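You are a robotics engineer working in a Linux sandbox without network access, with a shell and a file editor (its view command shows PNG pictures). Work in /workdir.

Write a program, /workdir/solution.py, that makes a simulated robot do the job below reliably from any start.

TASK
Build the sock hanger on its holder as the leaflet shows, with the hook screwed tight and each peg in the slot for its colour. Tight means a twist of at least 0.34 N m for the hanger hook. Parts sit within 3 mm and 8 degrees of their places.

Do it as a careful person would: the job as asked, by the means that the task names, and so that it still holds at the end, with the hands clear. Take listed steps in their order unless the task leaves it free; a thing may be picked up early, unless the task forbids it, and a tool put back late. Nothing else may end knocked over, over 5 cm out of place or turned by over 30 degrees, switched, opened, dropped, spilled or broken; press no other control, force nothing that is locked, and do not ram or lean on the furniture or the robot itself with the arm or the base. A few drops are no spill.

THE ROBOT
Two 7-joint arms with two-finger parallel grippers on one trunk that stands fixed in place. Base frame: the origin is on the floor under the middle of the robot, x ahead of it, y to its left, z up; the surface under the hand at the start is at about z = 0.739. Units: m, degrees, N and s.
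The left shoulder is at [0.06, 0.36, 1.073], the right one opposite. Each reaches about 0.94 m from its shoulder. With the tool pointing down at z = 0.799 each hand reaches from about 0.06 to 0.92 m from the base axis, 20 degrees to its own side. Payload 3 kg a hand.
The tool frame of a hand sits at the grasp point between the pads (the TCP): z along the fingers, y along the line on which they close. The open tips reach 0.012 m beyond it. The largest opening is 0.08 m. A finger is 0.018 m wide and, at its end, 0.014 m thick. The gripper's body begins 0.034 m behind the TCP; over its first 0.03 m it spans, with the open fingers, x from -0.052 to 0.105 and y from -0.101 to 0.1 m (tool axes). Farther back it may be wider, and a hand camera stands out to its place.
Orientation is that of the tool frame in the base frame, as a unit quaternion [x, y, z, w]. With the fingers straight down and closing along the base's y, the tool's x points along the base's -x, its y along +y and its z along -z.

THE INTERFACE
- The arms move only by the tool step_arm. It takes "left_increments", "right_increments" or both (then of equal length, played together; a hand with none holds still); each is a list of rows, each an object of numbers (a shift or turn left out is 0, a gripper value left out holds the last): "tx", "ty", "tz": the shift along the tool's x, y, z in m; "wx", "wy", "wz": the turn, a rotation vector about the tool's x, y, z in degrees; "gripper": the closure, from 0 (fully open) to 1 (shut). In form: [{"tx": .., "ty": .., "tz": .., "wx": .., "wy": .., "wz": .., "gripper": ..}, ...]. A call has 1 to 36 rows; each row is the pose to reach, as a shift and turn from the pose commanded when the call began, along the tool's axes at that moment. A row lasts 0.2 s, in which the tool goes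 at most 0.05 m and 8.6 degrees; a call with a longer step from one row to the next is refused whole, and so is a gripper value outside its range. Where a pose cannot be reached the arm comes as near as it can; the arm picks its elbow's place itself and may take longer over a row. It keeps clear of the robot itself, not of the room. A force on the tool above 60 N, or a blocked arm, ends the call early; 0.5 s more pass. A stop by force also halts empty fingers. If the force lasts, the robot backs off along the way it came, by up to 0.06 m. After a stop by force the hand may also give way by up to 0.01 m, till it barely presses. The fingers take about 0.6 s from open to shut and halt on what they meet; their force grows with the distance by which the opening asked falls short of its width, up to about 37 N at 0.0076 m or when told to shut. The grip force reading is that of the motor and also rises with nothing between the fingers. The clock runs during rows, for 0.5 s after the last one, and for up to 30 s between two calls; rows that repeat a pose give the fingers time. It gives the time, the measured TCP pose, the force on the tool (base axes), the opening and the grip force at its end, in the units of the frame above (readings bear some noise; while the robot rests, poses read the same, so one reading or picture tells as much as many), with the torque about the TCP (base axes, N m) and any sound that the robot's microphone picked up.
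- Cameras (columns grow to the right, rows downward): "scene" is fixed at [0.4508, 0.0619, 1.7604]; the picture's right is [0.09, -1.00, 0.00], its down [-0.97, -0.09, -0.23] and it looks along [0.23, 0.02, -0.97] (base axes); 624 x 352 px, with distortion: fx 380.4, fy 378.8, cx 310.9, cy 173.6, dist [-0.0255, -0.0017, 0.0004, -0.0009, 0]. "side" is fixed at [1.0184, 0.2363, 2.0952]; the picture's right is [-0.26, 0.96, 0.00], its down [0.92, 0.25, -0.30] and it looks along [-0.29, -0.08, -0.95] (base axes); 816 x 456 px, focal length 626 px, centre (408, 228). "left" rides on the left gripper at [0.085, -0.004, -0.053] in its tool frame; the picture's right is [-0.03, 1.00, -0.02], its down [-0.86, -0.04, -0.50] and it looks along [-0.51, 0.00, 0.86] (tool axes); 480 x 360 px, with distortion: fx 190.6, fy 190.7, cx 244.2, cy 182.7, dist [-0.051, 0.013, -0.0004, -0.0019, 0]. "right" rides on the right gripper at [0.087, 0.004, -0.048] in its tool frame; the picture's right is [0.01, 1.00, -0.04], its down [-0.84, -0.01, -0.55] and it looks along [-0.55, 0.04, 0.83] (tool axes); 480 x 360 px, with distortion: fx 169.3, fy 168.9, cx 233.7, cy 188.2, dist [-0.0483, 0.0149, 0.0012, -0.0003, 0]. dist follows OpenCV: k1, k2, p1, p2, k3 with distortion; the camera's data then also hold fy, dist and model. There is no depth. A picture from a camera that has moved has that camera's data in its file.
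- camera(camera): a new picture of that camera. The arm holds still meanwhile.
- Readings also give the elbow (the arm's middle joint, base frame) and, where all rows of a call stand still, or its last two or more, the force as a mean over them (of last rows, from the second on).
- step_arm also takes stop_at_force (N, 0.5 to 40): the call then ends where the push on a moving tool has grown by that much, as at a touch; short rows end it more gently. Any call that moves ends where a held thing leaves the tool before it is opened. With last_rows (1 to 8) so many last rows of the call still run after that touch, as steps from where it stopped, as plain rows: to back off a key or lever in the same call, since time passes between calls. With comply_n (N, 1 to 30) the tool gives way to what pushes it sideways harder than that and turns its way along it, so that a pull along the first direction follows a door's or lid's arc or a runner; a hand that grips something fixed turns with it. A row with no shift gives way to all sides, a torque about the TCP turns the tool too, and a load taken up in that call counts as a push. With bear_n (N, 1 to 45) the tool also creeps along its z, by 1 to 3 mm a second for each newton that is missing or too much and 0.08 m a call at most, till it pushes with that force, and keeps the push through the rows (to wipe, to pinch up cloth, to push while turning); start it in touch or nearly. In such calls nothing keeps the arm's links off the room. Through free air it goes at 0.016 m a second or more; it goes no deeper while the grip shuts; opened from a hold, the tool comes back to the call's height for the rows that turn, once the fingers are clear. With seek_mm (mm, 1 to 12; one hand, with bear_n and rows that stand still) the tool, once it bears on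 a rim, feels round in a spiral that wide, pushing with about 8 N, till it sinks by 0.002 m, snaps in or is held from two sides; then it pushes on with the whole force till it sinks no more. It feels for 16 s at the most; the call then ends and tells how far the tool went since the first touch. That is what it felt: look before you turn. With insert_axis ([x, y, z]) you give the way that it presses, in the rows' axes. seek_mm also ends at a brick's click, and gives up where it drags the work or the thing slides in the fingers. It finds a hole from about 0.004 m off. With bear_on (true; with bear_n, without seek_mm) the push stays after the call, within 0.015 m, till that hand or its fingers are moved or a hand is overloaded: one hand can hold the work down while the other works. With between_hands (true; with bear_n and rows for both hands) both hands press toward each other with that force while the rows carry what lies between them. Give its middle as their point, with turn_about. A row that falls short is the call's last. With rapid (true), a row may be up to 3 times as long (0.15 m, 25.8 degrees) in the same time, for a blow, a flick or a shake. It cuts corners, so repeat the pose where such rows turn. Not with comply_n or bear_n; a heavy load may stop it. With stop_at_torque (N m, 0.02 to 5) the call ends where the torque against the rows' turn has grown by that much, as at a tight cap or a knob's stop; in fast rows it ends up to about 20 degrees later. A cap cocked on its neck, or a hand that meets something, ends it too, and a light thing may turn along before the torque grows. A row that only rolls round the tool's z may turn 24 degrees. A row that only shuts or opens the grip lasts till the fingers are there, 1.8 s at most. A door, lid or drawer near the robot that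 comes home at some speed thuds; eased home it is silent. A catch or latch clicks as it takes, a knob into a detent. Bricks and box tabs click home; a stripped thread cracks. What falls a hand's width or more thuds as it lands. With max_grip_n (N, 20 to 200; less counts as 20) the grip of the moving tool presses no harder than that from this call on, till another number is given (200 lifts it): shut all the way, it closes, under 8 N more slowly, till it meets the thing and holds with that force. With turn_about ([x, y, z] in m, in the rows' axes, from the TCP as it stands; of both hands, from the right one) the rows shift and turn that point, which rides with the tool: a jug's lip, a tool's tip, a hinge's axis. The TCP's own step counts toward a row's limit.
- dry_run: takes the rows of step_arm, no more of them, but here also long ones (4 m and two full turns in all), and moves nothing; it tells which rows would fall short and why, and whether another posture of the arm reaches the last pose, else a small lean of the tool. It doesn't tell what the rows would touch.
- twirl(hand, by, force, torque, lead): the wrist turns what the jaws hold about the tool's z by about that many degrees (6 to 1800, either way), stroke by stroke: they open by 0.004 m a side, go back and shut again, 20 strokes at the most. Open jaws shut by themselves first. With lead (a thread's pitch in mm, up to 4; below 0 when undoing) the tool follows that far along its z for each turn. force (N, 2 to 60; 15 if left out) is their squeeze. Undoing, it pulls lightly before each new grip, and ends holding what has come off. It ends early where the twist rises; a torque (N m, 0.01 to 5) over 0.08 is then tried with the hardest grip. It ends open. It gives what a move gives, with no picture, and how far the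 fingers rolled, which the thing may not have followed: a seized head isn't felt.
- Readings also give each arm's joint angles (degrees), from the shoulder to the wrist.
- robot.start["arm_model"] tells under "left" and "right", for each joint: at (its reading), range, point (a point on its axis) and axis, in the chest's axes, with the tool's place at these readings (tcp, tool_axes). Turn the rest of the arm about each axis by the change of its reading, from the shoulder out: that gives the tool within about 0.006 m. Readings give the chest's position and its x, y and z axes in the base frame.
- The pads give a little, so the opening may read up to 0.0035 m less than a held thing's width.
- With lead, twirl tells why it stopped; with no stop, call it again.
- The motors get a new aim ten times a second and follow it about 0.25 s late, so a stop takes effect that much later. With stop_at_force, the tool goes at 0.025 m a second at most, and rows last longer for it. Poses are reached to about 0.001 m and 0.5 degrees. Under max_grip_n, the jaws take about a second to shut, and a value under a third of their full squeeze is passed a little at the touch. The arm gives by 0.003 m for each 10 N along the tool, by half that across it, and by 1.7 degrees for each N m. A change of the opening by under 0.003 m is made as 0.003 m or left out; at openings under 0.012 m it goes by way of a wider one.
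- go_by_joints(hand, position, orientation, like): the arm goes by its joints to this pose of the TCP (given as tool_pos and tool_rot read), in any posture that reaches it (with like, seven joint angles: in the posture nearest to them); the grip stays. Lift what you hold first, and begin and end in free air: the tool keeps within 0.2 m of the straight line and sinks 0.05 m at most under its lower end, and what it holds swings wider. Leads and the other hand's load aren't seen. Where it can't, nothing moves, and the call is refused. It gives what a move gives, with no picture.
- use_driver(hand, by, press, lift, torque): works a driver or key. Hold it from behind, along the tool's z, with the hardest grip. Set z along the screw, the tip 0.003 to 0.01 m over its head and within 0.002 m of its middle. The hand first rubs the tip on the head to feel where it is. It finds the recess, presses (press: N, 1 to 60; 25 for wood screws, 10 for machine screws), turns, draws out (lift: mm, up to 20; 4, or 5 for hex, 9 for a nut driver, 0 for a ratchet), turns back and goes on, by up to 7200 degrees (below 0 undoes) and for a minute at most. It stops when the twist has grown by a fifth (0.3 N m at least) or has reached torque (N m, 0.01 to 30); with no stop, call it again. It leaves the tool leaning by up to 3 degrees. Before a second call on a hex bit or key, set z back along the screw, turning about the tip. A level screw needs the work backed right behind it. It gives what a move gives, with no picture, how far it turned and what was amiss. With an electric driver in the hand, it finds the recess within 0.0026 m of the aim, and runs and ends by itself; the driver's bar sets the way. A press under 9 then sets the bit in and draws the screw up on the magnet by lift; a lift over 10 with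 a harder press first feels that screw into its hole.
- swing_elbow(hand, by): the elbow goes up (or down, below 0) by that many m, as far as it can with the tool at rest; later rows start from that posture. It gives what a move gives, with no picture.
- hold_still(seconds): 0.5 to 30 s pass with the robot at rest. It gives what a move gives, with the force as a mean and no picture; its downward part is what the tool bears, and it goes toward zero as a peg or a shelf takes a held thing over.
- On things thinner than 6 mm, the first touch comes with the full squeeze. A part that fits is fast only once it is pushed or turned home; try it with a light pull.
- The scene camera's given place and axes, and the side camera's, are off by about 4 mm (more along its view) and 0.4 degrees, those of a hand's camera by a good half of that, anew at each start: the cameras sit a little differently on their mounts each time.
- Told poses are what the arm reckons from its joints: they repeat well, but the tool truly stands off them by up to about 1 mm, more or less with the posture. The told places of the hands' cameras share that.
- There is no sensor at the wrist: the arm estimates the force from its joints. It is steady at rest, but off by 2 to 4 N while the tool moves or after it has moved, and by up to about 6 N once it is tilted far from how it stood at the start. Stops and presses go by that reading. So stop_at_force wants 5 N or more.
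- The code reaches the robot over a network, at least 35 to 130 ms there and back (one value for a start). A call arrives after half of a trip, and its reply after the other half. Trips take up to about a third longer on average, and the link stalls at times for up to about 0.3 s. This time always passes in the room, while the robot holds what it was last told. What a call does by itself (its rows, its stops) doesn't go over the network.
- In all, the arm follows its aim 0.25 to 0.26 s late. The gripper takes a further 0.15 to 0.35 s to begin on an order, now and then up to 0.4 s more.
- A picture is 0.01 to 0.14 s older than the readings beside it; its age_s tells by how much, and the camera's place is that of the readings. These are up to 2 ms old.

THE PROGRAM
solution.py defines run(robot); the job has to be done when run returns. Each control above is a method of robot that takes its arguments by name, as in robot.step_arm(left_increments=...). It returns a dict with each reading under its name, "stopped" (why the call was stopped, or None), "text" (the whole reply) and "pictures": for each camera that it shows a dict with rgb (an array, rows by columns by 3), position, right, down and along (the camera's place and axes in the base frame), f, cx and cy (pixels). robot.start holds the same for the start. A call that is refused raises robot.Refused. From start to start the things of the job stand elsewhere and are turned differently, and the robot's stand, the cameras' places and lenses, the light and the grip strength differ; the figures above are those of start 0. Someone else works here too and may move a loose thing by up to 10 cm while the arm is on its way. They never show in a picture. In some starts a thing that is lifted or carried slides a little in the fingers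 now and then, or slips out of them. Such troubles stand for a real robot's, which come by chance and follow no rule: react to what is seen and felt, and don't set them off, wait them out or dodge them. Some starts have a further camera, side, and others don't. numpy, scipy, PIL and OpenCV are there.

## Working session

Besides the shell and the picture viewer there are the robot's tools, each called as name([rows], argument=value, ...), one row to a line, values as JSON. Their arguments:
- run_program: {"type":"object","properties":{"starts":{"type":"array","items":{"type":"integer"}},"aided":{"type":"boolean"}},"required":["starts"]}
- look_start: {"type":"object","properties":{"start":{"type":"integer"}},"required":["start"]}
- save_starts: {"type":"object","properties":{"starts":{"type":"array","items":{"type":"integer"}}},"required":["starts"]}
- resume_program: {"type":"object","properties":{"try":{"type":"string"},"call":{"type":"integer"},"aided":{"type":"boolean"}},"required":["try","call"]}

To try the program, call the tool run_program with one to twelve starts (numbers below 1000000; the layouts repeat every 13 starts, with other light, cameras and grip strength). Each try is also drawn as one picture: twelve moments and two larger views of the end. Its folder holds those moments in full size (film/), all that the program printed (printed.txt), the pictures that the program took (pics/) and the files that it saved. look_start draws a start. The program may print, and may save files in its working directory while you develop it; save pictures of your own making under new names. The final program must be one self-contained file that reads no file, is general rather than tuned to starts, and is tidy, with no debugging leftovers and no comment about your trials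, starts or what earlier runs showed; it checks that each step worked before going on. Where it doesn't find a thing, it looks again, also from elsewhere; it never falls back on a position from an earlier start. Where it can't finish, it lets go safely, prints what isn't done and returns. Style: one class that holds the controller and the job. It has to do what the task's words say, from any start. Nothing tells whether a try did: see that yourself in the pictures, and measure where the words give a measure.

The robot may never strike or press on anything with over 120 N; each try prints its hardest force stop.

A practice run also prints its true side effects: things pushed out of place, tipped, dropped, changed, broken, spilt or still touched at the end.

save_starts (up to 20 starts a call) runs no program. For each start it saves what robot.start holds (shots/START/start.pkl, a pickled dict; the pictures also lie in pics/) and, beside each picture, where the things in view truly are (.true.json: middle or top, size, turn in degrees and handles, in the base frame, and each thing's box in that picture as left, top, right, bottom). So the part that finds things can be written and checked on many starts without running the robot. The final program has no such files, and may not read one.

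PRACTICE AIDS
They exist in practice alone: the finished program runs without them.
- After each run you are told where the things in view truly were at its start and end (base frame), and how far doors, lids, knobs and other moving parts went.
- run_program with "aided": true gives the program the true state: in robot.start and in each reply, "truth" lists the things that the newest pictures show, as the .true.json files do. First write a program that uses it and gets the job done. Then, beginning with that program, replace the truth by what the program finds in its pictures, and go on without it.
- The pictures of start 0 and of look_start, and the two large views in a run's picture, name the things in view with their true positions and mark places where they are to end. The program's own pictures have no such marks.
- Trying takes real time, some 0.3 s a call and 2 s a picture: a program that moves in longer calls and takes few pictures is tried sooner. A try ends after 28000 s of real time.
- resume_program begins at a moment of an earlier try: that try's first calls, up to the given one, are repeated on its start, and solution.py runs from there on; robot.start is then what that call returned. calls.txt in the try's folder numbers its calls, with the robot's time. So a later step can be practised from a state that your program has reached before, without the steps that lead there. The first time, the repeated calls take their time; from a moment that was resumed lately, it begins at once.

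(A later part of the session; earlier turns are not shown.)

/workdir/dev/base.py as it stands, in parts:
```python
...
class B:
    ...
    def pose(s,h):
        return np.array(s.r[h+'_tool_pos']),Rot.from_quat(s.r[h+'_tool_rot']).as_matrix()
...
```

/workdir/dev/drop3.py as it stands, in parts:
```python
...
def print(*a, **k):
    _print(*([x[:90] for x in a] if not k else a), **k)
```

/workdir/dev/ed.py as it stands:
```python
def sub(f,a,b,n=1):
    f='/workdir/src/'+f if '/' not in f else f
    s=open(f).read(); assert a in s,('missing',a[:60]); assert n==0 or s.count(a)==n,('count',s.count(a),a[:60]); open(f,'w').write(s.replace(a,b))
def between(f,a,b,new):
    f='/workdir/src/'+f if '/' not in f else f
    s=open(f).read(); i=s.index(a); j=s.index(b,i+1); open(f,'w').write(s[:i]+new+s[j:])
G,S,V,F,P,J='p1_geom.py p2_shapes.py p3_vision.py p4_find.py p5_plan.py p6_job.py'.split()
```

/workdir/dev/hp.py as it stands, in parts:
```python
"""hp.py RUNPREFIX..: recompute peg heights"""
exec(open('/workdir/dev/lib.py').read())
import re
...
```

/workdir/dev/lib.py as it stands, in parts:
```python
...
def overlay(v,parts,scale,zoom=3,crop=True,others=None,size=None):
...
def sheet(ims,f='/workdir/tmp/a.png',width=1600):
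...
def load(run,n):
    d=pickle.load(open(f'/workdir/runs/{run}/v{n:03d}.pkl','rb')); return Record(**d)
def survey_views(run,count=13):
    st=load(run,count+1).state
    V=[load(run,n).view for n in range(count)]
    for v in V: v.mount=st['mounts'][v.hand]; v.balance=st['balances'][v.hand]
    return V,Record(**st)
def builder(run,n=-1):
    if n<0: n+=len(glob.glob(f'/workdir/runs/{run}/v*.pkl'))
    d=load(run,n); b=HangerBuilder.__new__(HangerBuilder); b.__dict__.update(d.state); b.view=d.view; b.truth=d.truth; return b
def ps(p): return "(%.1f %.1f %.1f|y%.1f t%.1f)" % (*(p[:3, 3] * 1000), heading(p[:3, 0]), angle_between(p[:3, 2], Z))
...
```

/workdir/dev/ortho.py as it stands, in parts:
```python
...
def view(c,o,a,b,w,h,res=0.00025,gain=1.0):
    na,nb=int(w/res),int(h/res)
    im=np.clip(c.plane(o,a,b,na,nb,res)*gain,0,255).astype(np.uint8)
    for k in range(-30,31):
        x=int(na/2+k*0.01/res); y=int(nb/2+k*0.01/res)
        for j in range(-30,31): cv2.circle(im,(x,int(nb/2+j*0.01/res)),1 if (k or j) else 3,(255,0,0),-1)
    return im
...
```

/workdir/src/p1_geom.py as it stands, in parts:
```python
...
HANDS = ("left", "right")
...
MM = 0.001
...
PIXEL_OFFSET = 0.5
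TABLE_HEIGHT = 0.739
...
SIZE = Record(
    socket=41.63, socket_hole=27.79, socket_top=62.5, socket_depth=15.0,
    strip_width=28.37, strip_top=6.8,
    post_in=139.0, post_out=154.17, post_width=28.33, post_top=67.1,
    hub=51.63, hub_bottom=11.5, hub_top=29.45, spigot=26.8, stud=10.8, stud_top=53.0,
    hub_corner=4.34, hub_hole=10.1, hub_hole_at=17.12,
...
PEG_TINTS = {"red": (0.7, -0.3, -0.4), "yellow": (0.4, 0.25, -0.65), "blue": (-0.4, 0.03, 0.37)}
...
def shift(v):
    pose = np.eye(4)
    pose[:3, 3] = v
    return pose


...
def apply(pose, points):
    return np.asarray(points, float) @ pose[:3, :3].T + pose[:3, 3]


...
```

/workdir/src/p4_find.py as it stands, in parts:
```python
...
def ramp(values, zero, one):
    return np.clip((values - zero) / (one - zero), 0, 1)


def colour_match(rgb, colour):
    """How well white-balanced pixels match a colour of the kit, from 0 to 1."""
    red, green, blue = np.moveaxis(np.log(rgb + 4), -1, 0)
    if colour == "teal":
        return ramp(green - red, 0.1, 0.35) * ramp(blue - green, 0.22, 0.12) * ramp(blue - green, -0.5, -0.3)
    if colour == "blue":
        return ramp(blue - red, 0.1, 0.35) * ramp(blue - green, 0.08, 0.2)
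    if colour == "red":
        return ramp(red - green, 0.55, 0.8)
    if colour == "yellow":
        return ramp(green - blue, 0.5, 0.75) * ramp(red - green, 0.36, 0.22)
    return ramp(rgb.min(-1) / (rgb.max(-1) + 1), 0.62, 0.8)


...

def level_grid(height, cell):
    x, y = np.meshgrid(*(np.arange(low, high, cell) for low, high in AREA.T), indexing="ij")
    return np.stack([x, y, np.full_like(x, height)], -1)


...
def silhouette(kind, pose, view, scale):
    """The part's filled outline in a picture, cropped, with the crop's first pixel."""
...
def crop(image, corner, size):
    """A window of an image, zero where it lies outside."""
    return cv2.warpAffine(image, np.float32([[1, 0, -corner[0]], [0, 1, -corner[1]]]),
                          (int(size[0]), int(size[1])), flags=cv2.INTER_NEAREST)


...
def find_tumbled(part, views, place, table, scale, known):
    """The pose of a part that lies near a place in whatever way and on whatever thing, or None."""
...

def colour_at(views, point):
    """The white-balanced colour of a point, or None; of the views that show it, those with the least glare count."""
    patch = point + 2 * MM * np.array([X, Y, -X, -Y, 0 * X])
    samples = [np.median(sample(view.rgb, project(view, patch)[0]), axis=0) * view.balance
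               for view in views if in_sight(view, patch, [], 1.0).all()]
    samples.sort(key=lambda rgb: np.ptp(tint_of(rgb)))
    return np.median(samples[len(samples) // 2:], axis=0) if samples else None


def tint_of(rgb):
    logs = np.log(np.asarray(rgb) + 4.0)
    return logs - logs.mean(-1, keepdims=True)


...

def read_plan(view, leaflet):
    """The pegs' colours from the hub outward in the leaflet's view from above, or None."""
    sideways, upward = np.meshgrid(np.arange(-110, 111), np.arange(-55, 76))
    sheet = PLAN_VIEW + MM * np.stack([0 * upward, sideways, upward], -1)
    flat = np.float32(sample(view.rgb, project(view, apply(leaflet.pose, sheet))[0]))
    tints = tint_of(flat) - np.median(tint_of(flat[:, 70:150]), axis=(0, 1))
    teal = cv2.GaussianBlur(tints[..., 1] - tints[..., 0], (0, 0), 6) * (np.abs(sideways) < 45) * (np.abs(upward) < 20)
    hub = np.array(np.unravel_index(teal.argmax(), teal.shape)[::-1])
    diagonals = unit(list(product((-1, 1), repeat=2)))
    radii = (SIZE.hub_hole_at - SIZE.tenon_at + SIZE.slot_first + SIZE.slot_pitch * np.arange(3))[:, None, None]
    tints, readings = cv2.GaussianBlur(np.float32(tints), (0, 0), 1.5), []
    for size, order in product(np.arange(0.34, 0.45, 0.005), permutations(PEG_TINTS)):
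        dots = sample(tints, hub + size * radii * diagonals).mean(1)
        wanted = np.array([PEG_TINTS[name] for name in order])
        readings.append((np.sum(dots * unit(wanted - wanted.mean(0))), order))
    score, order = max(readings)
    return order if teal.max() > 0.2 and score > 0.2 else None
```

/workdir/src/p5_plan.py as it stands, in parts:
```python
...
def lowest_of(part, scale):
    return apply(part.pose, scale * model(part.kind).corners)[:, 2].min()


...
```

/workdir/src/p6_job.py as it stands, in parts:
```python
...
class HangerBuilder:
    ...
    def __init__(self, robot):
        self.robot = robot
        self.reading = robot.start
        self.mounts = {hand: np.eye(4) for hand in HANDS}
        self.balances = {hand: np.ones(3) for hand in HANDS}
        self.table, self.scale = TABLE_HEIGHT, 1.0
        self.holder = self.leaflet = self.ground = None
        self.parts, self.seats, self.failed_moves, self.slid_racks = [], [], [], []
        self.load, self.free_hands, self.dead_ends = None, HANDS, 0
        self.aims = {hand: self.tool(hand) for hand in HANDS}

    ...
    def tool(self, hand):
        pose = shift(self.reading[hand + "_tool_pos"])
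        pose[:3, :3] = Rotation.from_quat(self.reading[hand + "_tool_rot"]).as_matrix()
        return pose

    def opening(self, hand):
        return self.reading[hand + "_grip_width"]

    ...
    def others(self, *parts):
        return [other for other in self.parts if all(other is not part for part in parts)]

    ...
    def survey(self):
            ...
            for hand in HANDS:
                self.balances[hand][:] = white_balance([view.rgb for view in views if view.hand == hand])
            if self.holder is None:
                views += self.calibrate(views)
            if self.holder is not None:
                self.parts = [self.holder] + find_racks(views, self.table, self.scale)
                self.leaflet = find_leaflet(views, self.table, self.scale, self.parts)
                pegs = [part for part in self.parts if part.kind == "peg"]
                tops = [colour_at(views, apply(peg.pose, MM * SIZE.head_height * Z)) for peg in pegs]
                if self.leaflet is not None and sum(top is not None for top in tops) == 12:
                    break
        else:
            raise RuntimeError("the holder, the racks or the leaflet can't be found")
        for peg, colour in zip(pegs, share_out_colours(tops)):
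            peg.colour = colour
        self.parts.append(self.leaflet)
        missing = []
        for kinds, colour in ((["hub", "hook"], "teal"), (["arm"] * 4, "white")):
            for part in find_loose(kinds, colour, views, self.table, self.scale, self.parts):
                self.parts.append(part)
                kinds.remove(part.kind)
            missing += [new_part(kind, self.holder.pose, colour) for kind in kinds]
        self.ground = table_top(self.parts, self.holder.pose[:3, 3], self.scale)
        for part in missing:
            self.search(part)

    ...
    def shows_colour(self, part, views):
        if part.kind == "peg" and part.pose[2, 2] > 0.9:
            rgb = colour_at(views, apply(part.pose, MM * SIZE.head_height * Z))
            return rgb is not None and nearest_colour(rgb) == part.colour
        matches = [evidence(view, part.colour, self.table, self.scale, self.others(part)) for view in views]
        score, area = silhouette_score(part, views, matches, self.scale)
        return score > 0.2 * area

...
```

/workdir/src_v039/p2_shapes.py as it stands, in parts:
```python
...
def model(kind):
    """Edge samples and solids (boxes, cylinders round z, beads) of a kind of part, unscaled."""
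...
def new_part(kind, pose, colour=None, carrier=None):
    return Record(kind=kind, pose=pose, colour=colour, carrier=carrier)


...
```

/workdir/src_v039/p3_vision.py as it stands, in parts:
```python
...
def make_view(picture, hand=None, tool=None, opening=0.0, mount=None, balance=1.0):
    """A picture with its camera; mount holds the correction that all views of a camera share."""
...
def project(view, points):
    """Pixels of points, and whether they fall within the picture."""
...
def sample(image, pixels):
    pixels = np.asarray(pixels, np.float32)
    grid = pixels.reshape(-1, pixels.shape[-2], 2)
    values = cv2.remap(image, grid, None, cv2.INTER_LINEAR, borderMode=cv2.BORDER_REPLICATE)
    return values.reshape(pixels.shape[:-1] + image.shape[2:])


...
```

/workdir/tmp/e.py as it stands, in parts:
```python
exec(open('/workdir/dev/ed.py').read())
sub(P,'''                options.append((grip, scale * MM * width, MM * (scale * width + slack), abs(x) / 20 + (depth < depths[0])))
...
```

View /workdir/tmp/a.png

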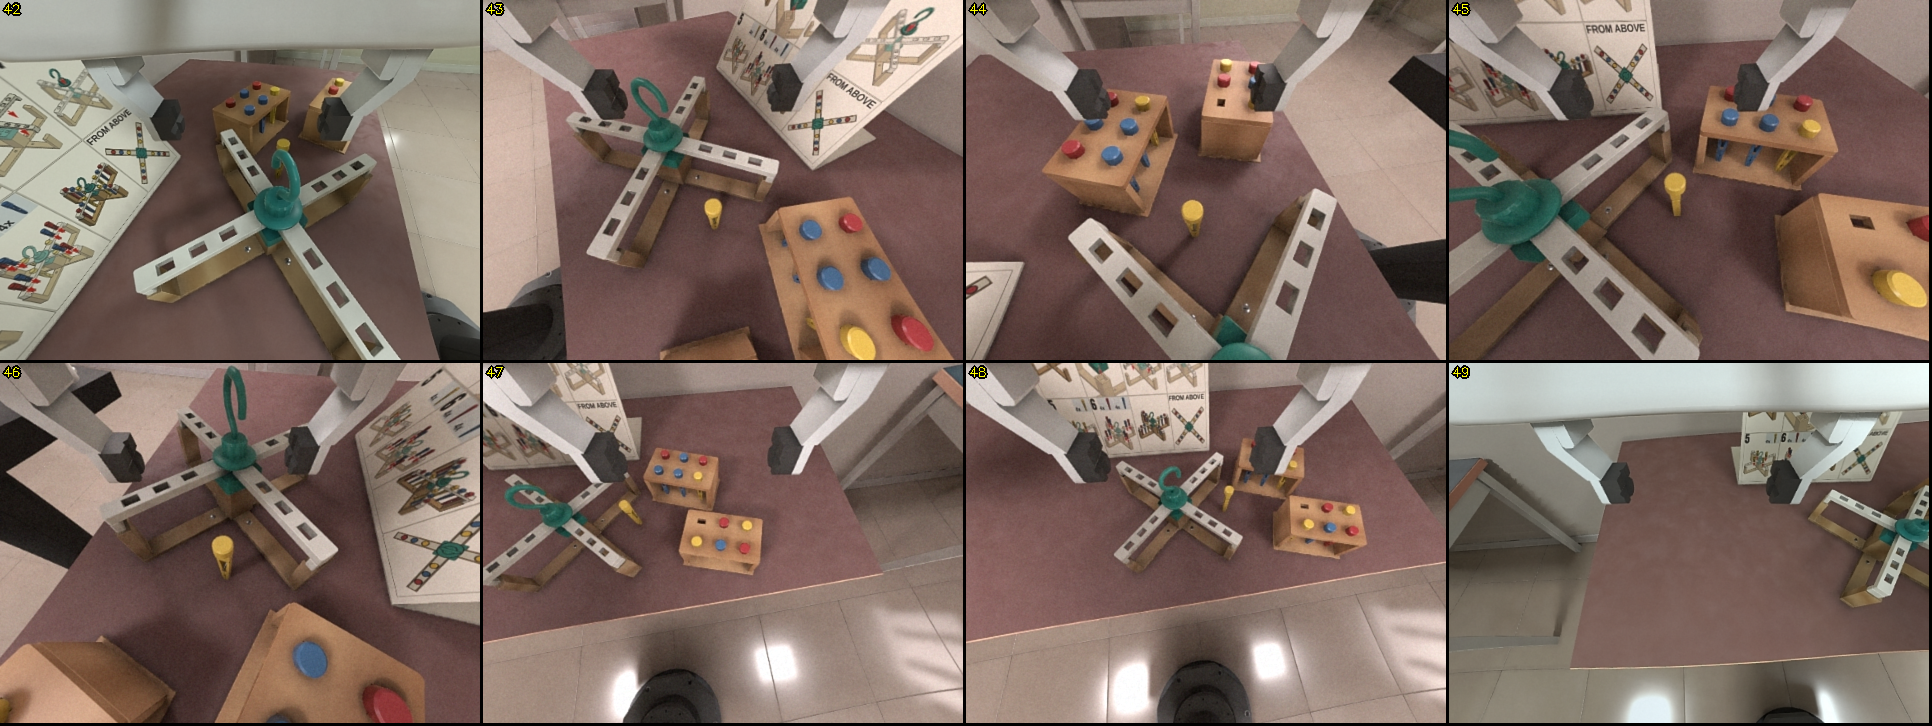

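```bash
cd /workdir/dev; rm -f ../tmp/a.png; sed -n '/def peg_/,/^def [a-z]/p' ../src/p2_shapes.py; grep -n "peg" ../src/p1_geom.py ../src/p2_shapes.py | head -20; cat > t108.py <<'E'
from lib import *
import lib
run,n0=sys.argv[1],int(sys.argv[2])
b=builder(run,n0+2)
V=[load(run,n).view for n in range(n0,n0+3)]
place=np.array(eval(sys.argv[3]))
print([ {k:t[k] for k in t if k not in('box','name')} for t in b.truth if t['name']=='hanger peg' and np.linalg.norm(np.array(t.get('centre',t.get('pos',t.get('position',[0,0,0]))))[:2]-place[:2])<0.05], b.truth[0].keys())
_bm=lib.best_match; last=[]
def bm(c,*a,**k):
    r=_bm(c,*a,**k); last.append(r)
    for p in sorted(c,key=lambda p:-p.merit)[:6]: print('   ',ps(p.pose),'%.2f %.2f %.0f low %.1f'%(p.share,p.cover,p.merit,1000*(lowest_of(p,b.scale)-b.table)))
    print(); return r
lib.best_match=bm
part=new_part('peg',np.eye(4),sys.argv[4])
print(lib.find_tumbled(part,V,place,b.table,b.scale,b.parts))
sheet([overlay(v,[last[-1]],b.scale,zoom=6,others=b.parts) for v in V])
E
OMP_NUM_THREADS=1 python t108.py 042_start108 44 "(0.754,-0.082,0.8116)" yellow
```

```text
def peg_model(s):
    """The origin is under the head; the flat body hangs below, wide along x."""
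    edges = cylinder_edges(s.head, 0, s.head_height)
    profile = np.array([(s.neck_width, s.neck_thickness, 0), (s.neck_width, s.neck_thickness, s.neck),
                        (s.legs_width, s.legs_thickness, s.legs), (s.jaws_width, s.legs_thickness, s.jaws),
                        (s.peg_tip, s.legs_thickness, s.peg_length)])
    for a, b in product((-1, 1), repeat=2):
        corners = profile * (a / 2, b / 2, -1)
        for start, end in zip(corners, corners[1:]):
            edges += straight_edge(start, end, (a * X, b * Y), (0, 0), trim=1.0)
    boxes = [block(width, thickness, -depth, 0) for width, thickness, depth in profile[1:]]
    edges += [row for row in box_edges(*boxes[-1], spacing=2.0) if row[2] < 1 - s.peg_length]
    return edges, boxes, [(s.head / 2, 0, s.head_height)], []


def hook_model(s):
../src/p1_geom.py:1:"""Builds the sock hanger on its holder: hub, four arms, hook and twelve pegs.
../src/p1_geom.py:75:    legs=15.5, legs_width=13.3, legs_thickness=8.4, jaws=56.0, jaws_width=9.0, peg_length=72.0, peg_tip=6.2,
../src/p1_geom.py:80:MIDDLE = {"hub": (0, 0, 19), "arm": (0, 0, 16), "hook": (0, 0, 16), "peg": (0, 0, -18)}
../src/p1_geom.py:81:SYMMETRY = {"hub": 4, "arm": 1, "hook": 1, "peg": 2, "holder": 4, "rack": 2}
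../src/p1_geom.py:83:         "hook": [(0, 0, 14), (18, 0, 54), (0, 0, 73), (-18, 0, 54)], "peg": [(0, 0, z) for z in range(6, -70, -18)]}
../src/p2_shapes.py:108:def peg_model(s):
../src/p2_shapes.py:113:                        (s.peg_tip, s.legs_thickness, s.peg_length)])
../src/p2_shapes.py:119:    edges += [row for row in box_edges(*boxes[-1], spacing=2.0) if row[2] < 1 - s.peg_length]
../src/p2_shapes.py:151:        "peg": peg_model, "hook": hook_model, "leaflet": leaflet_model}[kind](SIZE)
../src/p2_shapes.py:173:    for azimuth in {"hub": (0,), "arm": (90, 270, 0, 180), "hook": range(0, 360, 30), "peg": (0, 90)}[kind]:
[{'centre': [0.753, -0.083, 0.777], 'size': [0.019, 0.019, 0.084], 'yaw': 177.0, 'tilt': 0, 'foot_top_z': [0.735, 0.819]}] dict_keys(['name', 'centre', 'size', 'yaw', 'tilt', 'foot_top_z'])
    (755.3 -99.5 746.5|y-6.7 t176.7) 0.30 -0.76 0 low -0.2
    (755.0 -97.6 748.1|y86.1 t175.9) 0.36 -0.78 0 low 1.2
    (755.9 -92.3 745.5|y127.3 t178.3) 0.40 -0.45 0 low -1.0
    (797.3 -77.4 746.2|y172.6 t77.0) 0.00 -0.80 0 low -9.1
    (753.6 -83.7 807.6|y-4.8 t0.5) 0.95 -0.04 0 low -0.0
    (761.2 -81.6 745.1|y13.3 t177.7) 0.46 -0.39 0 low -1.5

    (755.0 -97.7 747.6|y-7.3 t174.8) 0.34 -0.77 0 low 0.5
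    (754.8 -97.5 747.6|y-35.5 t174.5) 0.38 -0.77 0 low 0.5
    (754.7 -97.1 747.9|y-71.2 t175.2) 0.38 -0.78 0 low 0.9
    (754.9 -97.4 747.5|y-99.2 t175.7) 0.37 -0.77 0 low 0.6
    (755.0 -97.2 746.5|y-140.0 t175.2) 0.42 -0.76 0 low -0.5
    (754.8 -97.2 745.7|y-145.5 t174.8) 0.40 -0.77 0 low -1.3

    (754.9 -97.3 747.3|y-10.1 t174.5) 0.35 -0.76 0 low 0.2

    (755.2 -97.3 747.3|y-16.4 t174.8) 0.37 -0.76 0 low 0.2
    (755.0 -96.9 746.1|y-108.3 t175.4) 0.36 -0.76 0 low -0.9
    (755.2 -97.3 747.3|y163.6 t174.8) 0.37 -0.76 0 low 0.2
    (755.0 -96.9 746.1|y71.7 t175.4) 0.36 -0.76 0 low -0.9

    (755.0 -97.2 747.4|y-24.1 t174.7) 0.38 -0.76 0 low 0.3

None
```

View /workdir/tmp/a.png

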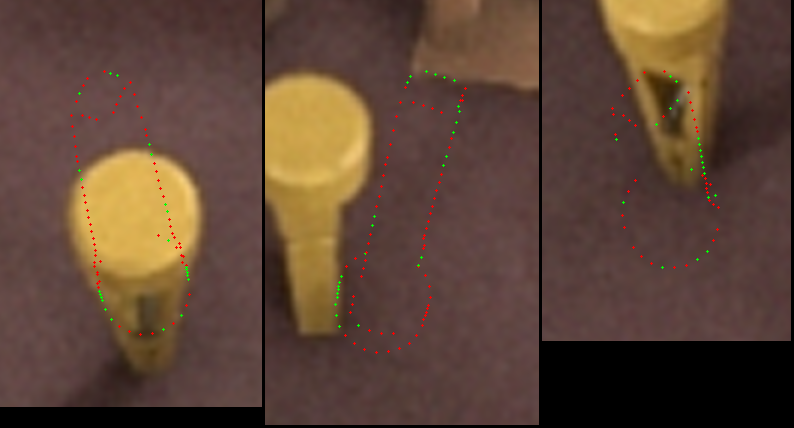

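```bash
cd /workdir/dev; grep -n "PEG_TINTS =" -A2 ../src/p1_geom.py; OMP_NUM_THREADS=1 python - <<'E'
from lib import *
import os
runs=sorted(os.path.basename(r) for r in glob.glob('/workdir/runs/04*')+glob.glob('/workdir/runs/03[489]*'))
for run in runs:
    try: V,st=survey_views(run)
    except Exception as e: print(run,e); continue
    out=[]
    for hand in HANDS:
        vs=[v for v in V if v.hand==hand]
        for c in ('yellow','red','blue'):
            t=[colour_at(vs,apply(p.pose,MM*SIZE.head_height*Z)) for p in st.parts if p.kind=='peg' and p.colour==c]
            t=[x for x in t if x is not None]
            if not t: out.append('           '); continue
            r,g,bl=np.log(np.median(t,0)+4); out.append('%5.2f %5.2f'%(r-g,g-bl))
        out.append('|')
    print(run[-8:],' '.join(out),np.round(st.balances['right'],2))
E
```

```text
85:PEG_TINTS = {"red": (0.7, -0.3, -0.4), "yellow": (0.4, 0.25, -0.65), "blue": (-0.4, 0.03, 0.37)}
86-
87-
_start77  0.19  0.76  0.88 -0.05 -0.41 -0.32 |  0.18  0.79  0.98 -0.12 -0.46 -0.32 | [0.97 1.01 1.02]
_start78  0.13  0.81  0.79  0.06 -0.30 -0.27 |  0.14  1.12  0.97  0.27 -0.34 -0.37 | [0.93 0.97 1.13]
_start79  0.19  1.23  1.06  0.10 -0.33 -0.34 |  0.06  0.93  0.99 -0.06 -0.40 -0.32 | [0.89 1.02 1.12]
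_start80  0.19  1.10  1.02  0.16 -0.31 -0.31 |  0.15  0.90  0.99 -0.03 -0.39 -0.32 | [0.94 1.01 1.06]
_start81  0.16  0.71  0.84 -0.03 -0.29 -0.29 |  0.15  0.77  0.86 -0.06 -0.42 -0.31 | [0.98 0.97 1.05]
_start82  0.10  0.84  0.80  0.10 -0.29 -0.28 |  0.15  1.01  1.02  0.00 -0.33 -0.34 | [0.93 1.   1.08]
_start83  0.20  0.95  0.83  0.15 -0.24 -0.25 |  0.20  0.75  1.00 -0.15 -0.39 -0.29 | [0.98 0.96 1.07]
_start84  0.16  0.96  0.84  0.13 -0.29 -0.32 |  0.19  0.92  0.95 -0.05 -0.39 -0.29 | [0.91 0.99 1.12]
_start85  0.16  0.75  0.80  0.15 -0.27 -0.28 |  0.20  1.20  1.00  0.40 -0.34 -0.32 | [1.01 0.99 1.  ]
_start86  0.19  0.80  0.95 -0.03 -0.28 -0.23 |  0.19  0.95  1.00  0.06 -0.30 -0.26 | [1.01 1.   0.99]
_start87  0.20  0.87  0.93 -0.02 -0.33 -0.27 |  0.16  0.83  0.91  0.03 -0.33 -0.29 | [0.94 0.98 1.09]
_start89  0.10  0.95  0.82  0.36 -0.29 -0.38 |  0.11  0.87  0.89  0.09 -0.39 -0.36 | [0.92 1.04 1.05]
start100  0.16  0.75  0.83  0.10 -0.22 -0.23 |  0.15  1.00  0.94  0.17 -0.28 -0.29 | [0.98 0.98 1.04]
start101  0.13  0.83  0.80  0.19 -0.21 -0.25 |  0.17  0.99  0.95  0.31 -0.29 -0.29 | [0.96 0.97 1.08]
_start90  0.17  0.84  0.94  0.06 -0.42 -0.36 |  0.15  0.99  1.01  0.17 -0.41 -0.35 | [0.94 1.   1.07]
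_start91  0.20  1.14  1.00  0.16 -0.26 -0.30 |  0.17  1.10  1.04  0.13 -0.38 -0.34 | [0.92 1.01 1.09]
_start92  0.16  1.15  0.98  0.27 -0.29 -0.33 |  0.14  1.20  1.02  0.22 -0.34 -0.33 | [0.91 1.02 1.09]
_start93  0.16  0.89  0.95  0.06 -0.30 -0.34 |  0.24  1.37  1.20  0.24 -0.34 -0.37 | [0.95 0.98 1.08]
_start94  0.19  1.00  1.00  0.04 -0.36 -0.30 |  0.23  1.29  1.26  0.10 -0.44 -0.35 | [1.   0.99 1.02]
_start95  0.19  0.82  0.87  0.16 -0.18 -0.23 |  0.26  1.17  1.19 -0.00 -0.37 -0.29 | [0.97 1.03 1.  ]
_start96  0.25  1.06  0.96  0.07 -0.28 -0.28 |  0.20  0.99  1.05  0.08 -0.34 -0.32 | [0.97 1.   1.02]
_start97  0.31  1.05  0.93  0.12 -0.23 -0.22 |  0.22  0.96  0.93  0.06 -0.36 -0.23 | [1. 1. 1.]
_start98  0.18  0.82  0.93 -0.01 -0.32 -0.32 |  0.18  0.98  0.96  0.06 -0.39 -0.36 | [0.93 0.95 1.13]
_start99  0.17  0.78  0.89  0.05 -0.30 -0.31 |  0.22  0.70  0.97 -0.13 -0.29 -0.24 | [0.93 0.98 1.11]
start102  0.15  0.93  0.90  0.11 -0.36 -0.33 |  0.14  0.81  0.86  0.08 -0.31 -0.32 | [0.94 1.04 1.03]
start103  0.19  0.89  1.00  0.07 -0.39 -0.37 |  0.20  1.01  1.11  0.09 -0.45 -0.41 | [0.94 0.97 1.11]
start104  0.17  0.88  0.87  0.18 -0.24 -0.29 |  0.14  0.99  0.93  0.24 -0.31 -0.39 | [0.89 0.96 1.2 ]
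start105  0.11  0.78  0.78  0.16 -0.21 -0.32 |  0.09  0.80  0.85  0.16 -0.30 -0.35 | [0.97 1.01 1.02]
start106  0.16  0.84  0.91  0.03 -0.29 -0.30 |  0.21  0.94  1.09 -0.09 -0.35 -0.29 | [0.93 0.97 1.12]
start107  0.30  1.01  1.04 -0.08 -0.34 -0.29 |  0.08  1.03  1.12 -0.17 -0.51 -0.31 | [0.91 0.97 1.14]
0_start1  0.20  0.86  0.74  0.19  0.09  0.16 |  0.17  0.77  0.73  0.08  0.17  0.17 | [0.95 1.01 1.05]
0_start2  0.15  1.02  0.64  0.35  0.06  0.38 |  0.12  1.08  0.81  0.38  0.01  0.16 | [0.96 0.98 1.07]
0_start3  0.17  0.77  0.55  0.06  0.03  0.26 |  0.20  0.86  0.57  0.02  0.08  0.22 | [0.96 0.99 1.06]
start108  0.15  0.89  0.90  0.13 -0.19 -0.26 |  0.13  0.68  0.83 -0.07 -0.31 -0.27 | [0.94 1.01 1.05]
start109  0.15  0.92  0.79  0.21 -0.26 -0.32 |  0.11  1.05  0.93  0.36 -0.35 -0.39 | [0.99 0.99 1.02]
start110  0.19  1.07  0.84  0.12 -0.33 -0.30 |  0.21  1.08  1.15 -0.05 -0.39 -0.33 | [0.99 0.98 1.04]
start111  0.19  1.12  0.97  0.23 -0.26 -0.29 |  0.11  1.09  0.90  0.17 -0.42 -0.41 | [0.92 0.96 1.16]
start112  0.24  1.04  1.04  0.04 -0.22 -0.20 |  0.17  0.99  0.99  0.06 -0.27 -0.31 | [0.9  1.03 1.08]
start113  0.14  0.99  0.89  0.24 -0.30 -0.31 |  0.16  1.26  0.99  0.39 -0.25 -0.31 | [0.95 1.   1.06]
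start114  0.23  1.32  1.08  0.07 -0.35 -0.22 |  0.17  1.01  1.03  0.07 -0.37 -0.32 | [0.94 1.01 1.05]
start115  0.17  1.09  0.94  0.10 -0.37 -0.35 |  0.16  0.79  0.97 -0.04 -0.37 -0.31 | [0.94 1.01 1.06]
start116  0.18  0.84  0.91  0.12 -0.36 -0.34 |  0.15  0.87  0.94  0.10 -0.40 -0.36 | [0.94 1.   1.07]
start117  0.18  1.29  1.01  0.36 -0.30 -0.32 |  0.18  1.18  1.08  0.16 -0.36 -0.35 | [0.94 1.02 1.05]
start108  0.15  0.89  0.88  0.15 -0.21 -0.27 |  0.13  0.68  0.80 -0.07 -0.28 -0.26 | [0.94 1.01 1.05]
start109  0.15  0.92  0.78  0.20 -0.27 -0.33 |  0.11  1.05  0.93  0.36 -0.36 -0.40 | [0.99 0.99 1.02]
start110  0.20  1.05  0.82  0.12 -0.33 -0.32 |  0.21  1.06  1.13 -0.03 -0.39 -0.32 | [0.99 0.98 1.04]
start111  0.18  1.12  0.96  0.23 -0.27 -0.31 |  0.11  1.09  0.91  0.17 -0.42 -0.41 | [0.92 0.95 1.16]
start112  0.24  1.05  1.07  0.01 -0.26 -0.21 |  0.17  0.97  1.00  0.06 -0.28 -0.29 | [0.9  1.03 1.08]
start113  0.14  0.98  0.89  0.23 -0.31 -0.31 |  0.16  1.25  0.98  0.38 -0.25 -0.32 | [0.95 0.99 1.06]
start114  0.23  1.32  1.10  0.06 -0.34 -0.23 |  0.17  1.01  1.03  0.07 -0.37 -0.32 | [0.94 1.01 1.05]
start115  0.16  1.07  0.96  0.08 -0.38 -0.34 |  0.17  0.78  0.96 -0.04 -0.38 -0.30 | [0.94 1.01 1.06]
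```

```bash
cd /workdir; grep -n "balance" src/*.py dev/debug.py; sed -n '/^def make_view/,/^def [a-z]/p' src/p3_vision.py; cat dev/debug.py | head -70
```

```text
src/p3_vision.py:3:def make_view(picture, hand=None, tool=None, opening=0.0, mount=None, balance=1.0):
src/p3_vision.py:9:    return Record(rgb=rgb, told=told, hand=hand, tool=tool, opening=opening, balance=balance,
src/p4_find.py:3:def white_balance(pictures):
src/p4_find.py:15:    """How well white-balanced pixels match a colour of the kit, from 0 to 1."""
src/p4_find.py:29:    rgb = cv2.GaussianBlur(np.float32(view.rgb * view.balance), (0, 0), 0.6)
src/p4_find.py:417:    """The white-balanced colour of a point, or None; of the views that show it, those with the least glare count."""
src/p4_find.py:419:    samples = [np.median(sample(view.rgb, project(view, patch)[0]), axis=0) * view.balance
src/p6_job.py:10:        self.balances = {hand: np.ones(3) for hand in HANDS}
src/p6_job.py:169:        return make_view(picture, hand, self.tool(hand), self.opening(hand), self.mounts[hand], self.balances[hand])
src/p6_job.py:202:                self.balances[hand][:] = white_balance([view.rgb for view in views if view.hand == hand])
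dev/debug.py:95:    self.mounts[v.hand][:] = v.mount; self.balances[v.hand][:] = v.balance; self.holder = self.parts[0]
def make_view(picture, hand=None, tool=None, opening=0.0, mount=None, balance=1.0):
    """A picture with its camera; mount holds the correction that all views of a camera share."""
    u, _, vt = np.linalg.svd(np.array([picture["right"], picture["down"], picture["along"]]).T)
    told = shift(picture["position"])
    told[:3, :3] = u @ vt
    rgb = np.asarray(picture["rgb"])
    return Record(rgb=rgb, told=told, hand=hand, tool=tool, opening=opening, balance=balance,
                  mount=np.eye(4) if mount is None else mount,
                  focal=np.array([picture["f"], picture.get("fy", picture["f"])]),
                  centre=np.array([picture["cx"], picture["cy"]]) - PIXEL_OFFSET,
                  distortion=np.array(picture.get("dist", np.zeros(5)), float))


def camera_of(view):


# ======== DEV ONLY ========
import pickle, time, copy, traceback
np.set_printoptions(precision=4, suppress=True, linewidth=200)
_log = open("log.txt", "w"); _depth = [0]; _B = [None]; _n = [0]
def L(*a):
    print("  " * _depth[0] + " ".join(str(x) for x in a), file=_log, flush=True)
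def ps(p):
    return "(%.1f %.1f %.1f|y%.1f t%.1f)" % (*(p[:3, 3] * 1000), heading(p[:3, 0]), min(angle_between(p[:3, 2], Z), 999))
def brief(x):
    if isinstance(x, np.ndarray): return ps(x) if x.shape == (4, 4) else (str(x) if x.size < 7 else "arr")
    if isinstance(x, Record):
        if hasattr(x, "rgb"): return "view%s" % getattr(x, "n", "")
        if hasattr(x, "name"): return x.name
        if hasattr(x, "depth"): return "station"
        if hasattr(x, "grip"): return "move[%.1f %s %s grip%s end%s final=%s]" % (x.cost, x.hand, brief(x.part), ps(x.grip), ps(pose_of(x.place) @ x.way), getattr(x.place, "name", "station"))
        if hasattr(x, "kind"): return "%s/%s%s" % (x.kind, getattr(x, "colour", ""), ps(x.pose))
        return str({k: brief(v) for k, v in vars(x).items()})
    if isinstance(x, (list, tuple)): return "[" + ",".join(brief(y) for y in x) + "]" if len(x) < 7 and not (len(x) > 2 and hasattr(x[0], "kind")) else "[%d]" % len(x)
    if isinstance(x, float): return "%.4g" % x
    return str(x)
def wrap(name):
    f = getattr(HangerBuilder, name)
    def g(self, *a, **k):
        L(name, *[brief(x) for x in a], *["%s=%s" % (x, brief(y)) for x, y in k.items()]); _depth[0] += 1; t = time.process_time()
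        try: r = f(self, *a, **k)
        finally: _depth[0] -= 1
        t = time.process_time() - t
        if r is not None or t > 2: L("=" + name, brief(r), "cpu%.1f" % t if t > 2 else "")
        return r
    setattr(HangerBuilder, name, g)
QUIET = set("without_hanger loose_parts __init__ height_over push straighten tool opening play go rise others surroundings path_to arrived look plan hover with_pegs stations refit park grip holding free_parts built twist is_parked relax follow shows_colour taking_costs hemmed_in_by way_out rack_slots work build".split())
for _name, _f in list(vars(HangerBuilder).items()):
    if callable(_f) and _name not in QUIET: wrap(_name)
_look = HangerBuilder.look
def look(self, hand):
    v = _look(self, hand); v.n = _n[0]; _n[0] += 1
    pickle.dump(dict(view=v, parts=self.parts, scale=self.scale, table=self.table, truth=self.robot.truth, state={k: x for k, x in vars(self).items() if k not in ("robot", "reading")}), open("v%03d.pkl" % v.n, "wb"))
    L("PIC", v.n, hand); return v
HangerBuilder.look = look
_fit = fit
def fit(body, views, scale, freedom, *a, **k):
    import sys
    p0 = body[0].pose.copy(); r = _fit(body, views, scale, freedom, *a, **k)
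    _shares.append((r.share, r.count))
    if k.get("calibrate") and "self" in sys._getframe(1).f_locals:
        L("fit", body[0].kind, len(body), "share %.2f n%d" % (r.share, r.count), "d", (1000 * (body[0].pose - p0)[:3, 3]).round(1), rotation_of(body[0].pose @ inverse(p0)).round(1), ps(body[0].pose), true_of(body[0]))
        if k.get("calibrate"): L("scale %.4f" % r.scale, [((m[:3, 3] * 1000).round(1), rotation_of(m).round(2)) for m in _B[0].mounts.values()])
    return r
_shares = []
def said(name, part, p0):
    L(name, part.kind, "%.2f n%d /%d" % (*max(_shares), len(_shares)), "d", (1000 * (part.pose - p0)[:3, 3]).round(1), rotation_of(part.pose @ inverse(p0)).round(1), ps(part.pose), true_of(part))
_refit = HangerBuilder.refit
def refit(self, body, *a, **k):
    p0 = body[0].pose.copy(); _shares.clear(); r = _refit(self, body, *a, **k); said("refit", body[0], p0); return r
HangerBuilder.refit = refit
_mh = measure_held
def measure_held(part, view, *a, **k):
    _shares.clear(); r = _mh(part, view, *a, **k); said("held", new_part(part.kind, view.tool @ r), part.pose); return r
def true_of(part):
    T = [x for x in _B[0].robot.truth or [] if part.kind in x["name"]]
    if not T: return ""
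    c = _B[0].scale * model(part.kind).corners; c = apply(part.pose, (c.min(0) + c.max(0)) / 2)
    x = min(T, key=lambda x: np.linalg.norm(x["centre"] - c))
    return "TRUE d%s y%s t%s" % ((1000 * (x["centre"] - c)).round(1), x.get("yaw"), x.get("tilt"))
class Proxy:
    def __init__(s, r): s.r = r; s.start = r.start; s.Refused = r.Refused; s.truth = None; s.n = 0
    def __getattr__(s, name):
        def f(**k):
```

```bash
cd /workdir/dev; cat > col.py <<'E'
from lib import *
import os,re
cases=[]
for run in sorted(os.path.basename(r) for r in glob.glob('/workdir/runs/0[34]*')):
    try: lines=open(f'/workdir/runs/{run}/log.txt').read().split('\n')
    except: continue
    pic=0; seen=set()
    for l in lines:
        l=l.strip()
        if l.startswith('PIC'): pic=int(l.split()[1]); hand=l.split()[2]
        m=re.match(r'take_note peg/(\w+)\(.*t([\d.]+)\)',l)
        if m and float(m[2])>20 and (m[1],hand) not in seen:
            seen.add((m[1],hand))
            try: b=builder(run,pic+1); V,st=survey_views(run)
            except Exception as e: continue
            c=m[1]; peg=[p for p in b.parts if p.kind=='peg' and p.colour==c and p.pose[2,2]<0.94]
            if not peg: continue
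            peg=peg[-1]
            vs=[v for v in V if v.hand==hand]
            t=[colour_at(vs,apply(p.pose,MM*SIZE.head_height*Z)) for p in st.parts if p.kind=='peg' and p.colour==c]
            head=np.median([x for x in t if x is not None],0)
            on,wood,rest=[],[],[]
            for n in range(pic-2,pic+1):
                v=load(run,n).view
                if v.hand!=hand: continue
                rgb=cv2.GaussianBlur(np.float32(v.rgb*v.balance),(0,0),0.6)
                def sil(p):
                    if not project(v,apply(p.pose,b.scale*model(p.kind).corners))[1].any(): return np.zeros(rgb.shape[:2],bool)
                    mask,corner=silhouette(p.kind,p.pose,v,b.scale); return crop(mask,-corner,rgb.shape[1::-1])>0
                me=sil(peg); o=np.any([sil(p) for p in b.others(peg)],0)
                w=np.any([sil(p) for p in b.parts if p.kind in('rack','holder')],0)&~(cv2.dilate(np.uint8(np.any([sil(p) for p in b.parts if p.kind not in('rack','holder')],0)),np.ones((5,5)))>0)
                on.append(rgb[me&~o]); wood.append(rgb[w][::3]); rest.append(rgb[~(cv2.dilate(np.uint8(me|o),np.ones((7,7)))>0)][::20])
            cases.append(dict(run=run,colour=c,hand=hand,head=head,on=np.vstack(on),wood=np.vstack(wood),rest=np.vstack(rest)))
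pickle.dump(cases,open('../tmp/col.pkl','wb')); print(len(cases))
E
OMP_NUM_THREADS=1 python col.py; cat > col2.py <<'E'
from lib import *
cases=pickle.load(open('../tmp/col.pkl','rb'))
def new(rgb,c,head):
    red, green, blue = np.moveaxis(np.log(rgb + 4), -1, 0); r,g,b=np.log(head+4)
    if c=='red': return ramp((red-green)/(r-g),0.57,0.8)
    if c=='yellow': return ramp((green-blue)/(g-b),0.5,0.72)*ramp(red-green-(r-g),0.19,0.07)
    return colour_match(rgb,c)
for k in sorted(cases,key=lambda k:k['colour']):
    k=Record(**k); r,g,b=np.log(k.head+4)
    if len(k.on)<50: continue
    R,G,B=np.log(k.on+4).T; Rw,Gw,Bw=np.log(k.wood+4).T
    print(k.run,k.colour[0],k.hand[0],'head %5.2f %5.2f'%(r-g,g-b),'on %5.2f %5.2f'%(np.median(R-G),np.median(G-B)),'wood %5.2f %5.2f'%(np.median(Rw-Gw),np.median(Gw-Bw)),'| old',*['%.2f'%colour_match(x,k.colour).mean() for x in (k.on,k.wood,k.rest)],'| new',*['%.2f'%new(x,k.colour,k.head).mean() for x in (k.on,k.wood,k.rest)])
E
OMP_NUM_THREADS=1 python col2.py 2>/dev/null
```

```text
25
032_start63 b r head -0.33 -0.34 on -0.21 -0.27 wood  0.25  0.37 | old 0.83 0.00 0.00 | new 0.83 0.00 0.00
038_start90 b r head -0.41 -0.35 on -0.30 -0.31 wood  0.25  0.36 | old 0.88 0.00 0.00 | new 0.88 0.00 0.00
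039_start102 b l head -0.36 -0.33 on -0.34 -0.35 wood  0.24  0.35 | old 0.96 0.00 0.00 | new 0.96 0.00 0.00
042_start110 b r head -0.39 -0.32 on -0.30 -0.28 wood  0.31  0.47 | old 0.83 0.00 0.00 | new 0.83 0.00 0.00
042_start111 b r head -0.42 -0.41 on -0.21 -0.28 wood  0.21  0.38 | old 0.81 0.00 0.00 | new 0.81 0.00 0.00
042_start111 b l head -0.27 -0.31 on -0.31 -0.32 wood  0.22  0.47 | old 0.90 0.00 0.00 | new 0.90 0.00 0.00
042_start112 b l head -0.26 -0.21 on -0.37 -0.26 wood  0.31  0.39 | old 0.83 0.00 0.00 | new 0.83 0.00 0.00
042_start112 b r head -0.28 -0.29 on -0.36 -0.31 wood  0.24  0.33 | old 0.92 0.00 0.00 | new 0.92 0.00 0.00
042_start110 r r head  1.13 -0.03 on  1.06  0.01 wood  0.28  0.49 | old 0.88 0.00 0.00 | new 0.81 0.00 0.00
042_start111 r r head  0.91  0.17 on  0.95  0.30 wood  0.23  0.38 | old 0.83 0.00 0.00 | new 0.85 0.00 0.00
042_start112 r r head  1.00  0.06 on  0.70  0.01 wood  0.17  0.30 | old 0.57 0.00 0.00 | new 0.55 0.00 0.00
042_start112 r l head  1.07  0.01 on  1.04 -0.00 wood  0.25  0.36 | old 0.90 0.00 0.00 | new 0.86 0.00 0.00
038_start101 y r head  0.17  0.99 on  0.20  0.98 wood  0.26  0.37 | old 0.93 0.01 0.01 | new 0.97 0.01 0.01
039_start103 y r head  0.20  1.01 on  0.22  1.13 wood  0.27  0.44 | old 0.75 0.02 0.00 | new 0.85 0.04 0.00
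041_start113 y r head  0.16  1.26 on  0.18  1.20 wood  0.28  0.51 | old 0.96 0.03 0.00 | new 0.90 0.00 0.00
041_start116 y r head  0.15  0.87 on  0.17  0.81 wood  0.26  0.40 | old 0.84 0.00 0.00 | new 0.92 0.01 0.00
042_start109 y r head  0.11  1.05 on  0.15  1.00 wood  0.21  0.42 | old 0.93 0.04 0.00 | new 0.89 0.01 0.00
042_start109 y l head  0.15  0.92 on  0.14  0.98 wood  0.20  0.31 | old 0.93 0.02 0.00 | new 0.97 0.05 0.00
042_start110 y l head  0.20  1.05 on  0.20  0.99 wood  0.24  0.49 | old 0.77 0.10 0.00 | new 0.84 0.12 0.00
042_start111 y l head  0.18  1.12 on  0.22  1.11 wood  0.30  0.44 | old 0.88 0.04 0.02 | new 0.96 0.03 0.01
042_start111 y r head  0.11  1.09 on  0.16  1.06 wood  0.24  0.42 | old 0.94 0.03 0.02 | new 0.85 0.01 0.01
042_start112 y r head  0.17  0.97 on  0.19  0.85 wood  0.21  0.29 | old 0.78 0.00 0.00 | new 0.83 0.00 0.00
042_start113 y r head  0.16  1.25 on  0.18  1.13 wood  0.27  0.49 | old 0.90 0.02 0.00 | new 0.85 0.00 0.00
042_start114 y r head  0.17  1.01 on  0.23  0.87 wood  0.23  0.33 | old 0.71 0.00 0.00 | new 0.75 0.00 0.00
042_start115 y r head  0.17  0.78 on  0.18  0.70 wood  0.22  0.30 | old 0.63 0.00 0.00 | new 0.87 0.01 0.00
```

```bash
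cd /workdir; grep -n "view.tool is\|view.hand is\|make_view\|colour_match" src/*.py; python - <<'E'
exec(open('/workdir/dev/ed.py').read())
between(V,'def make_view(','def camera_of','''def make_view(picture, hand, tool, opening, mount, balance, strengths):
    """A picture with its camera; all views of a camera share the correction of its mount and those of its colours."""
    u, _, vt = np.linalg.svd(np.array([picture["right"], picture["down"], picture["along"]]).T)
    told = shift(picture["position"])
    told[:3, :3] = u @ vt
    return Record(rgb=np.asarray(picture["rgb"]), told=told, hand=hand, tool=tool, opening=opening,
                  mount=mount, balance=balance, strengths=strengths,
                  focal=np.array([picture["f"], picture.get("fy", picture["f"])]),
                  centre=np.array([picture["cx"], picture["cy"]]) - PIXEL_OFFSET,
                  distortion=np.array(picture.get("dist", np.zeros(5)), float))


''')
between(F,'def colour_match(','def level_grid','''def colour_match(rgb, colour, strength):
    """How well white-balanced pixels match a colour of the kit, from 0 to 1, in a camera that shows it with that strength."""
    red, green, blue = np.moveaxis(np.log(rgb + 4) / strength, -1, 0)
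    if colour == "teal":
        return ramp(green - red, 0.1, 0.35) * ramp(blue - green, 0.22, 0.12) * ramp(blue - green, -0.5, -0.3)
    if colour == "blue":
        return ramp(blue - red, 0.12, 0.42) * ramp(blue - green, 0.1, 0.24)
    if colour == "red":
        return ramp(red - green, 0.5, 0.75)
    if colour == "yellow":
        return ramp(green - blue, 0.47, 0.67) * ramp(red - green, 0.42, 0.28)
    return ramp(rgb.min(-1) / (rgb.max(-1) + 1), 0.62, 0.8)


def colour_map(view, colour, table):
    rgb, strength = cv2.GaussianBlur(np.float32(view.rgb * view.balance), (0, 0), 0.6), view.strengths.get(colour, 1.0)
    match = colour_match(rgb, colour, strength)
    pixels, shown = project(view, level_grid(table, 0.02)[8:-10])
    if shown.any():
        ground = np.median(sample(rgb, pixels)[shown], axis=0)
        if colour == "white":
            match *= ramp(rgb.min(-1) / ground.min(), 1.15, 1.6)
        elif colour_match(ground, colour, strength) > 0.1:
            match *= ramp(rgb.max(-1) / ground.max(), 1.15, 1.5)
    return match.astype(np.float32)


''')
sub(F,'''def read_plan(''','''def colour_strengths(views, pegs):
    """How strongly a camera's views show each peg colour; 1 is usual."""
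    shown = [(peg.colour, rgb) for peg in pegs if (rgb := head_colour(peg, views)) is not None]
    return {name: np.median([tint_of(rgb) @ tint / np.dot(tint, tint) for colour, rgb in shown if colour == name] or 1)
            for name, tint in PEG_TINTS.items()}


def read_plan(''')
sub(F,'''def colour_at(views, point):
    """The white-balanced colour of a point, or None; of the views that show it, those with the least glare count."""
    patch = point + 2 * MM * np.array([X, Y, -X, -Y, 0 * X])
''','''def head_colour(peg, views):
    """The white-balanced colour of a peg's head, or None; of the views that show it, those with the least glare count."""
    patch = apply(peg.pose, MM * (SIZE.head_height * Z + 2 * np.array([X, Y, -X, -Y, 0 * X])))
''')
sub(J,'colour_at(views, apply(peg.pose, MM * SIZE.head_height * Z))','head_colour(peg, views)')
sub(J,'colour_at(views, apply(part.pose, MM * SIZE.head_height * Z))','head_colour(part, views)')
sub(J,'''        self.table, self.scale = TABLE_HEIGHT, 1.0
''','''        self.strengths = {hand: {} for hand in HANDS}
        self.table, self.scale = TABLE_HEIGHT, 1.0
''')
sub(J,'''        return make_view(picture, hand, self.tool(hand), self.opening(hand), self.mounts[hand], self.balances[hand])
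''','''        return make_view(picture, hand, self.tool(hand), self.opening(hand),
                         self.mounts[hand], self.balances[hand], self.strengths[hand])
''')
sub(J,'''            peg.colour = colour
''','''            peg.colour = colour
        for hand in HANDS:
            self.strengths[hand].update(colour_strengths([view for view in views if view.hand == hand], pegs))
''')
sub('/workdir/dev/lib.py',"'rb')); return Record(**d)","""'rb'))
    vars(d['view']).setdefault('strengths',{}); d['state'].setdefault('strengths',{h:{} for h in HANDS}); return Record(**d)""")
E
grep -n "colour_at" src/*.py
```

```text
src/p3_vision.py:3:def make_view(picture, hand=None, tool=None, opening=0.0, mount=None, balance=1.0):
src/p3_vision.py:57:    if view.tool is not None:
src/p4_find.py:14:def colour_match(rgb, colour):
src/p4_find.py:30:    match = colour_match(rgb, colour)
src/p4_find.py:36:        elif colour_match(ground, colour) > 0.1:
src/p4_find.py:118:    for box in grown(finger_boxes(view.opening), 3 * MM) if view.tool is not None else ():
src/p6_job.py:169:        return make_view(picture, hand, self.tool(hand), self.opening(hand), self.mounts[hand], self.balances[hand])
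```

```bash
cd /workdir; sed -n 48,72p src/p3_vision.py
```

```text
    values = cv2.remap(image, grid, None, cv2.INTER_LINEAR, borderMode=cv2.BORDER_REPLICATE)
    return values.reshape(pixels.shape[:-1] + image.shape[2:])


def in_sight(view, points, parts, scale):
    """Which points the picture shows, hidden neither by the fingers nor by the parts."""
    eye = camera_of(view)[:3, 3]
    seen = project(view, points)[1]
    if view.tool is not None:
        into = inverse(view.tool)
        body = [[(-0.03, -0.11, -0.1), (0.018, 0.11, -0.032)]]
        boxes = np.vstack([grown(finger_boxes(view.opening), 2 * MM), body])
        seen &= ~hidden_by(boxes, (), apply(into, eye), apply(into, points))
    for part in parts:
        shape, into = model(part.kind), inverse(part.pose)
        origin, local = apply(into, eye) / scale, apply(into, points) / scale
        rays = local - origin
        nearest = (-rays @ origin / (rays ** 2).sum(1)).clip(0, 1)
        near = seen & (np.linalg.norm(origin + nearest[:, None] * rays, axis=1) < shape.reach)
        if near.any():
            seen[near] = ~hidden_by(grown(shape.boxes, -MM), shape.cylinders + MM * np.array([-1, 1, -1]),
                                    origin, local[near])
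    return seen
```

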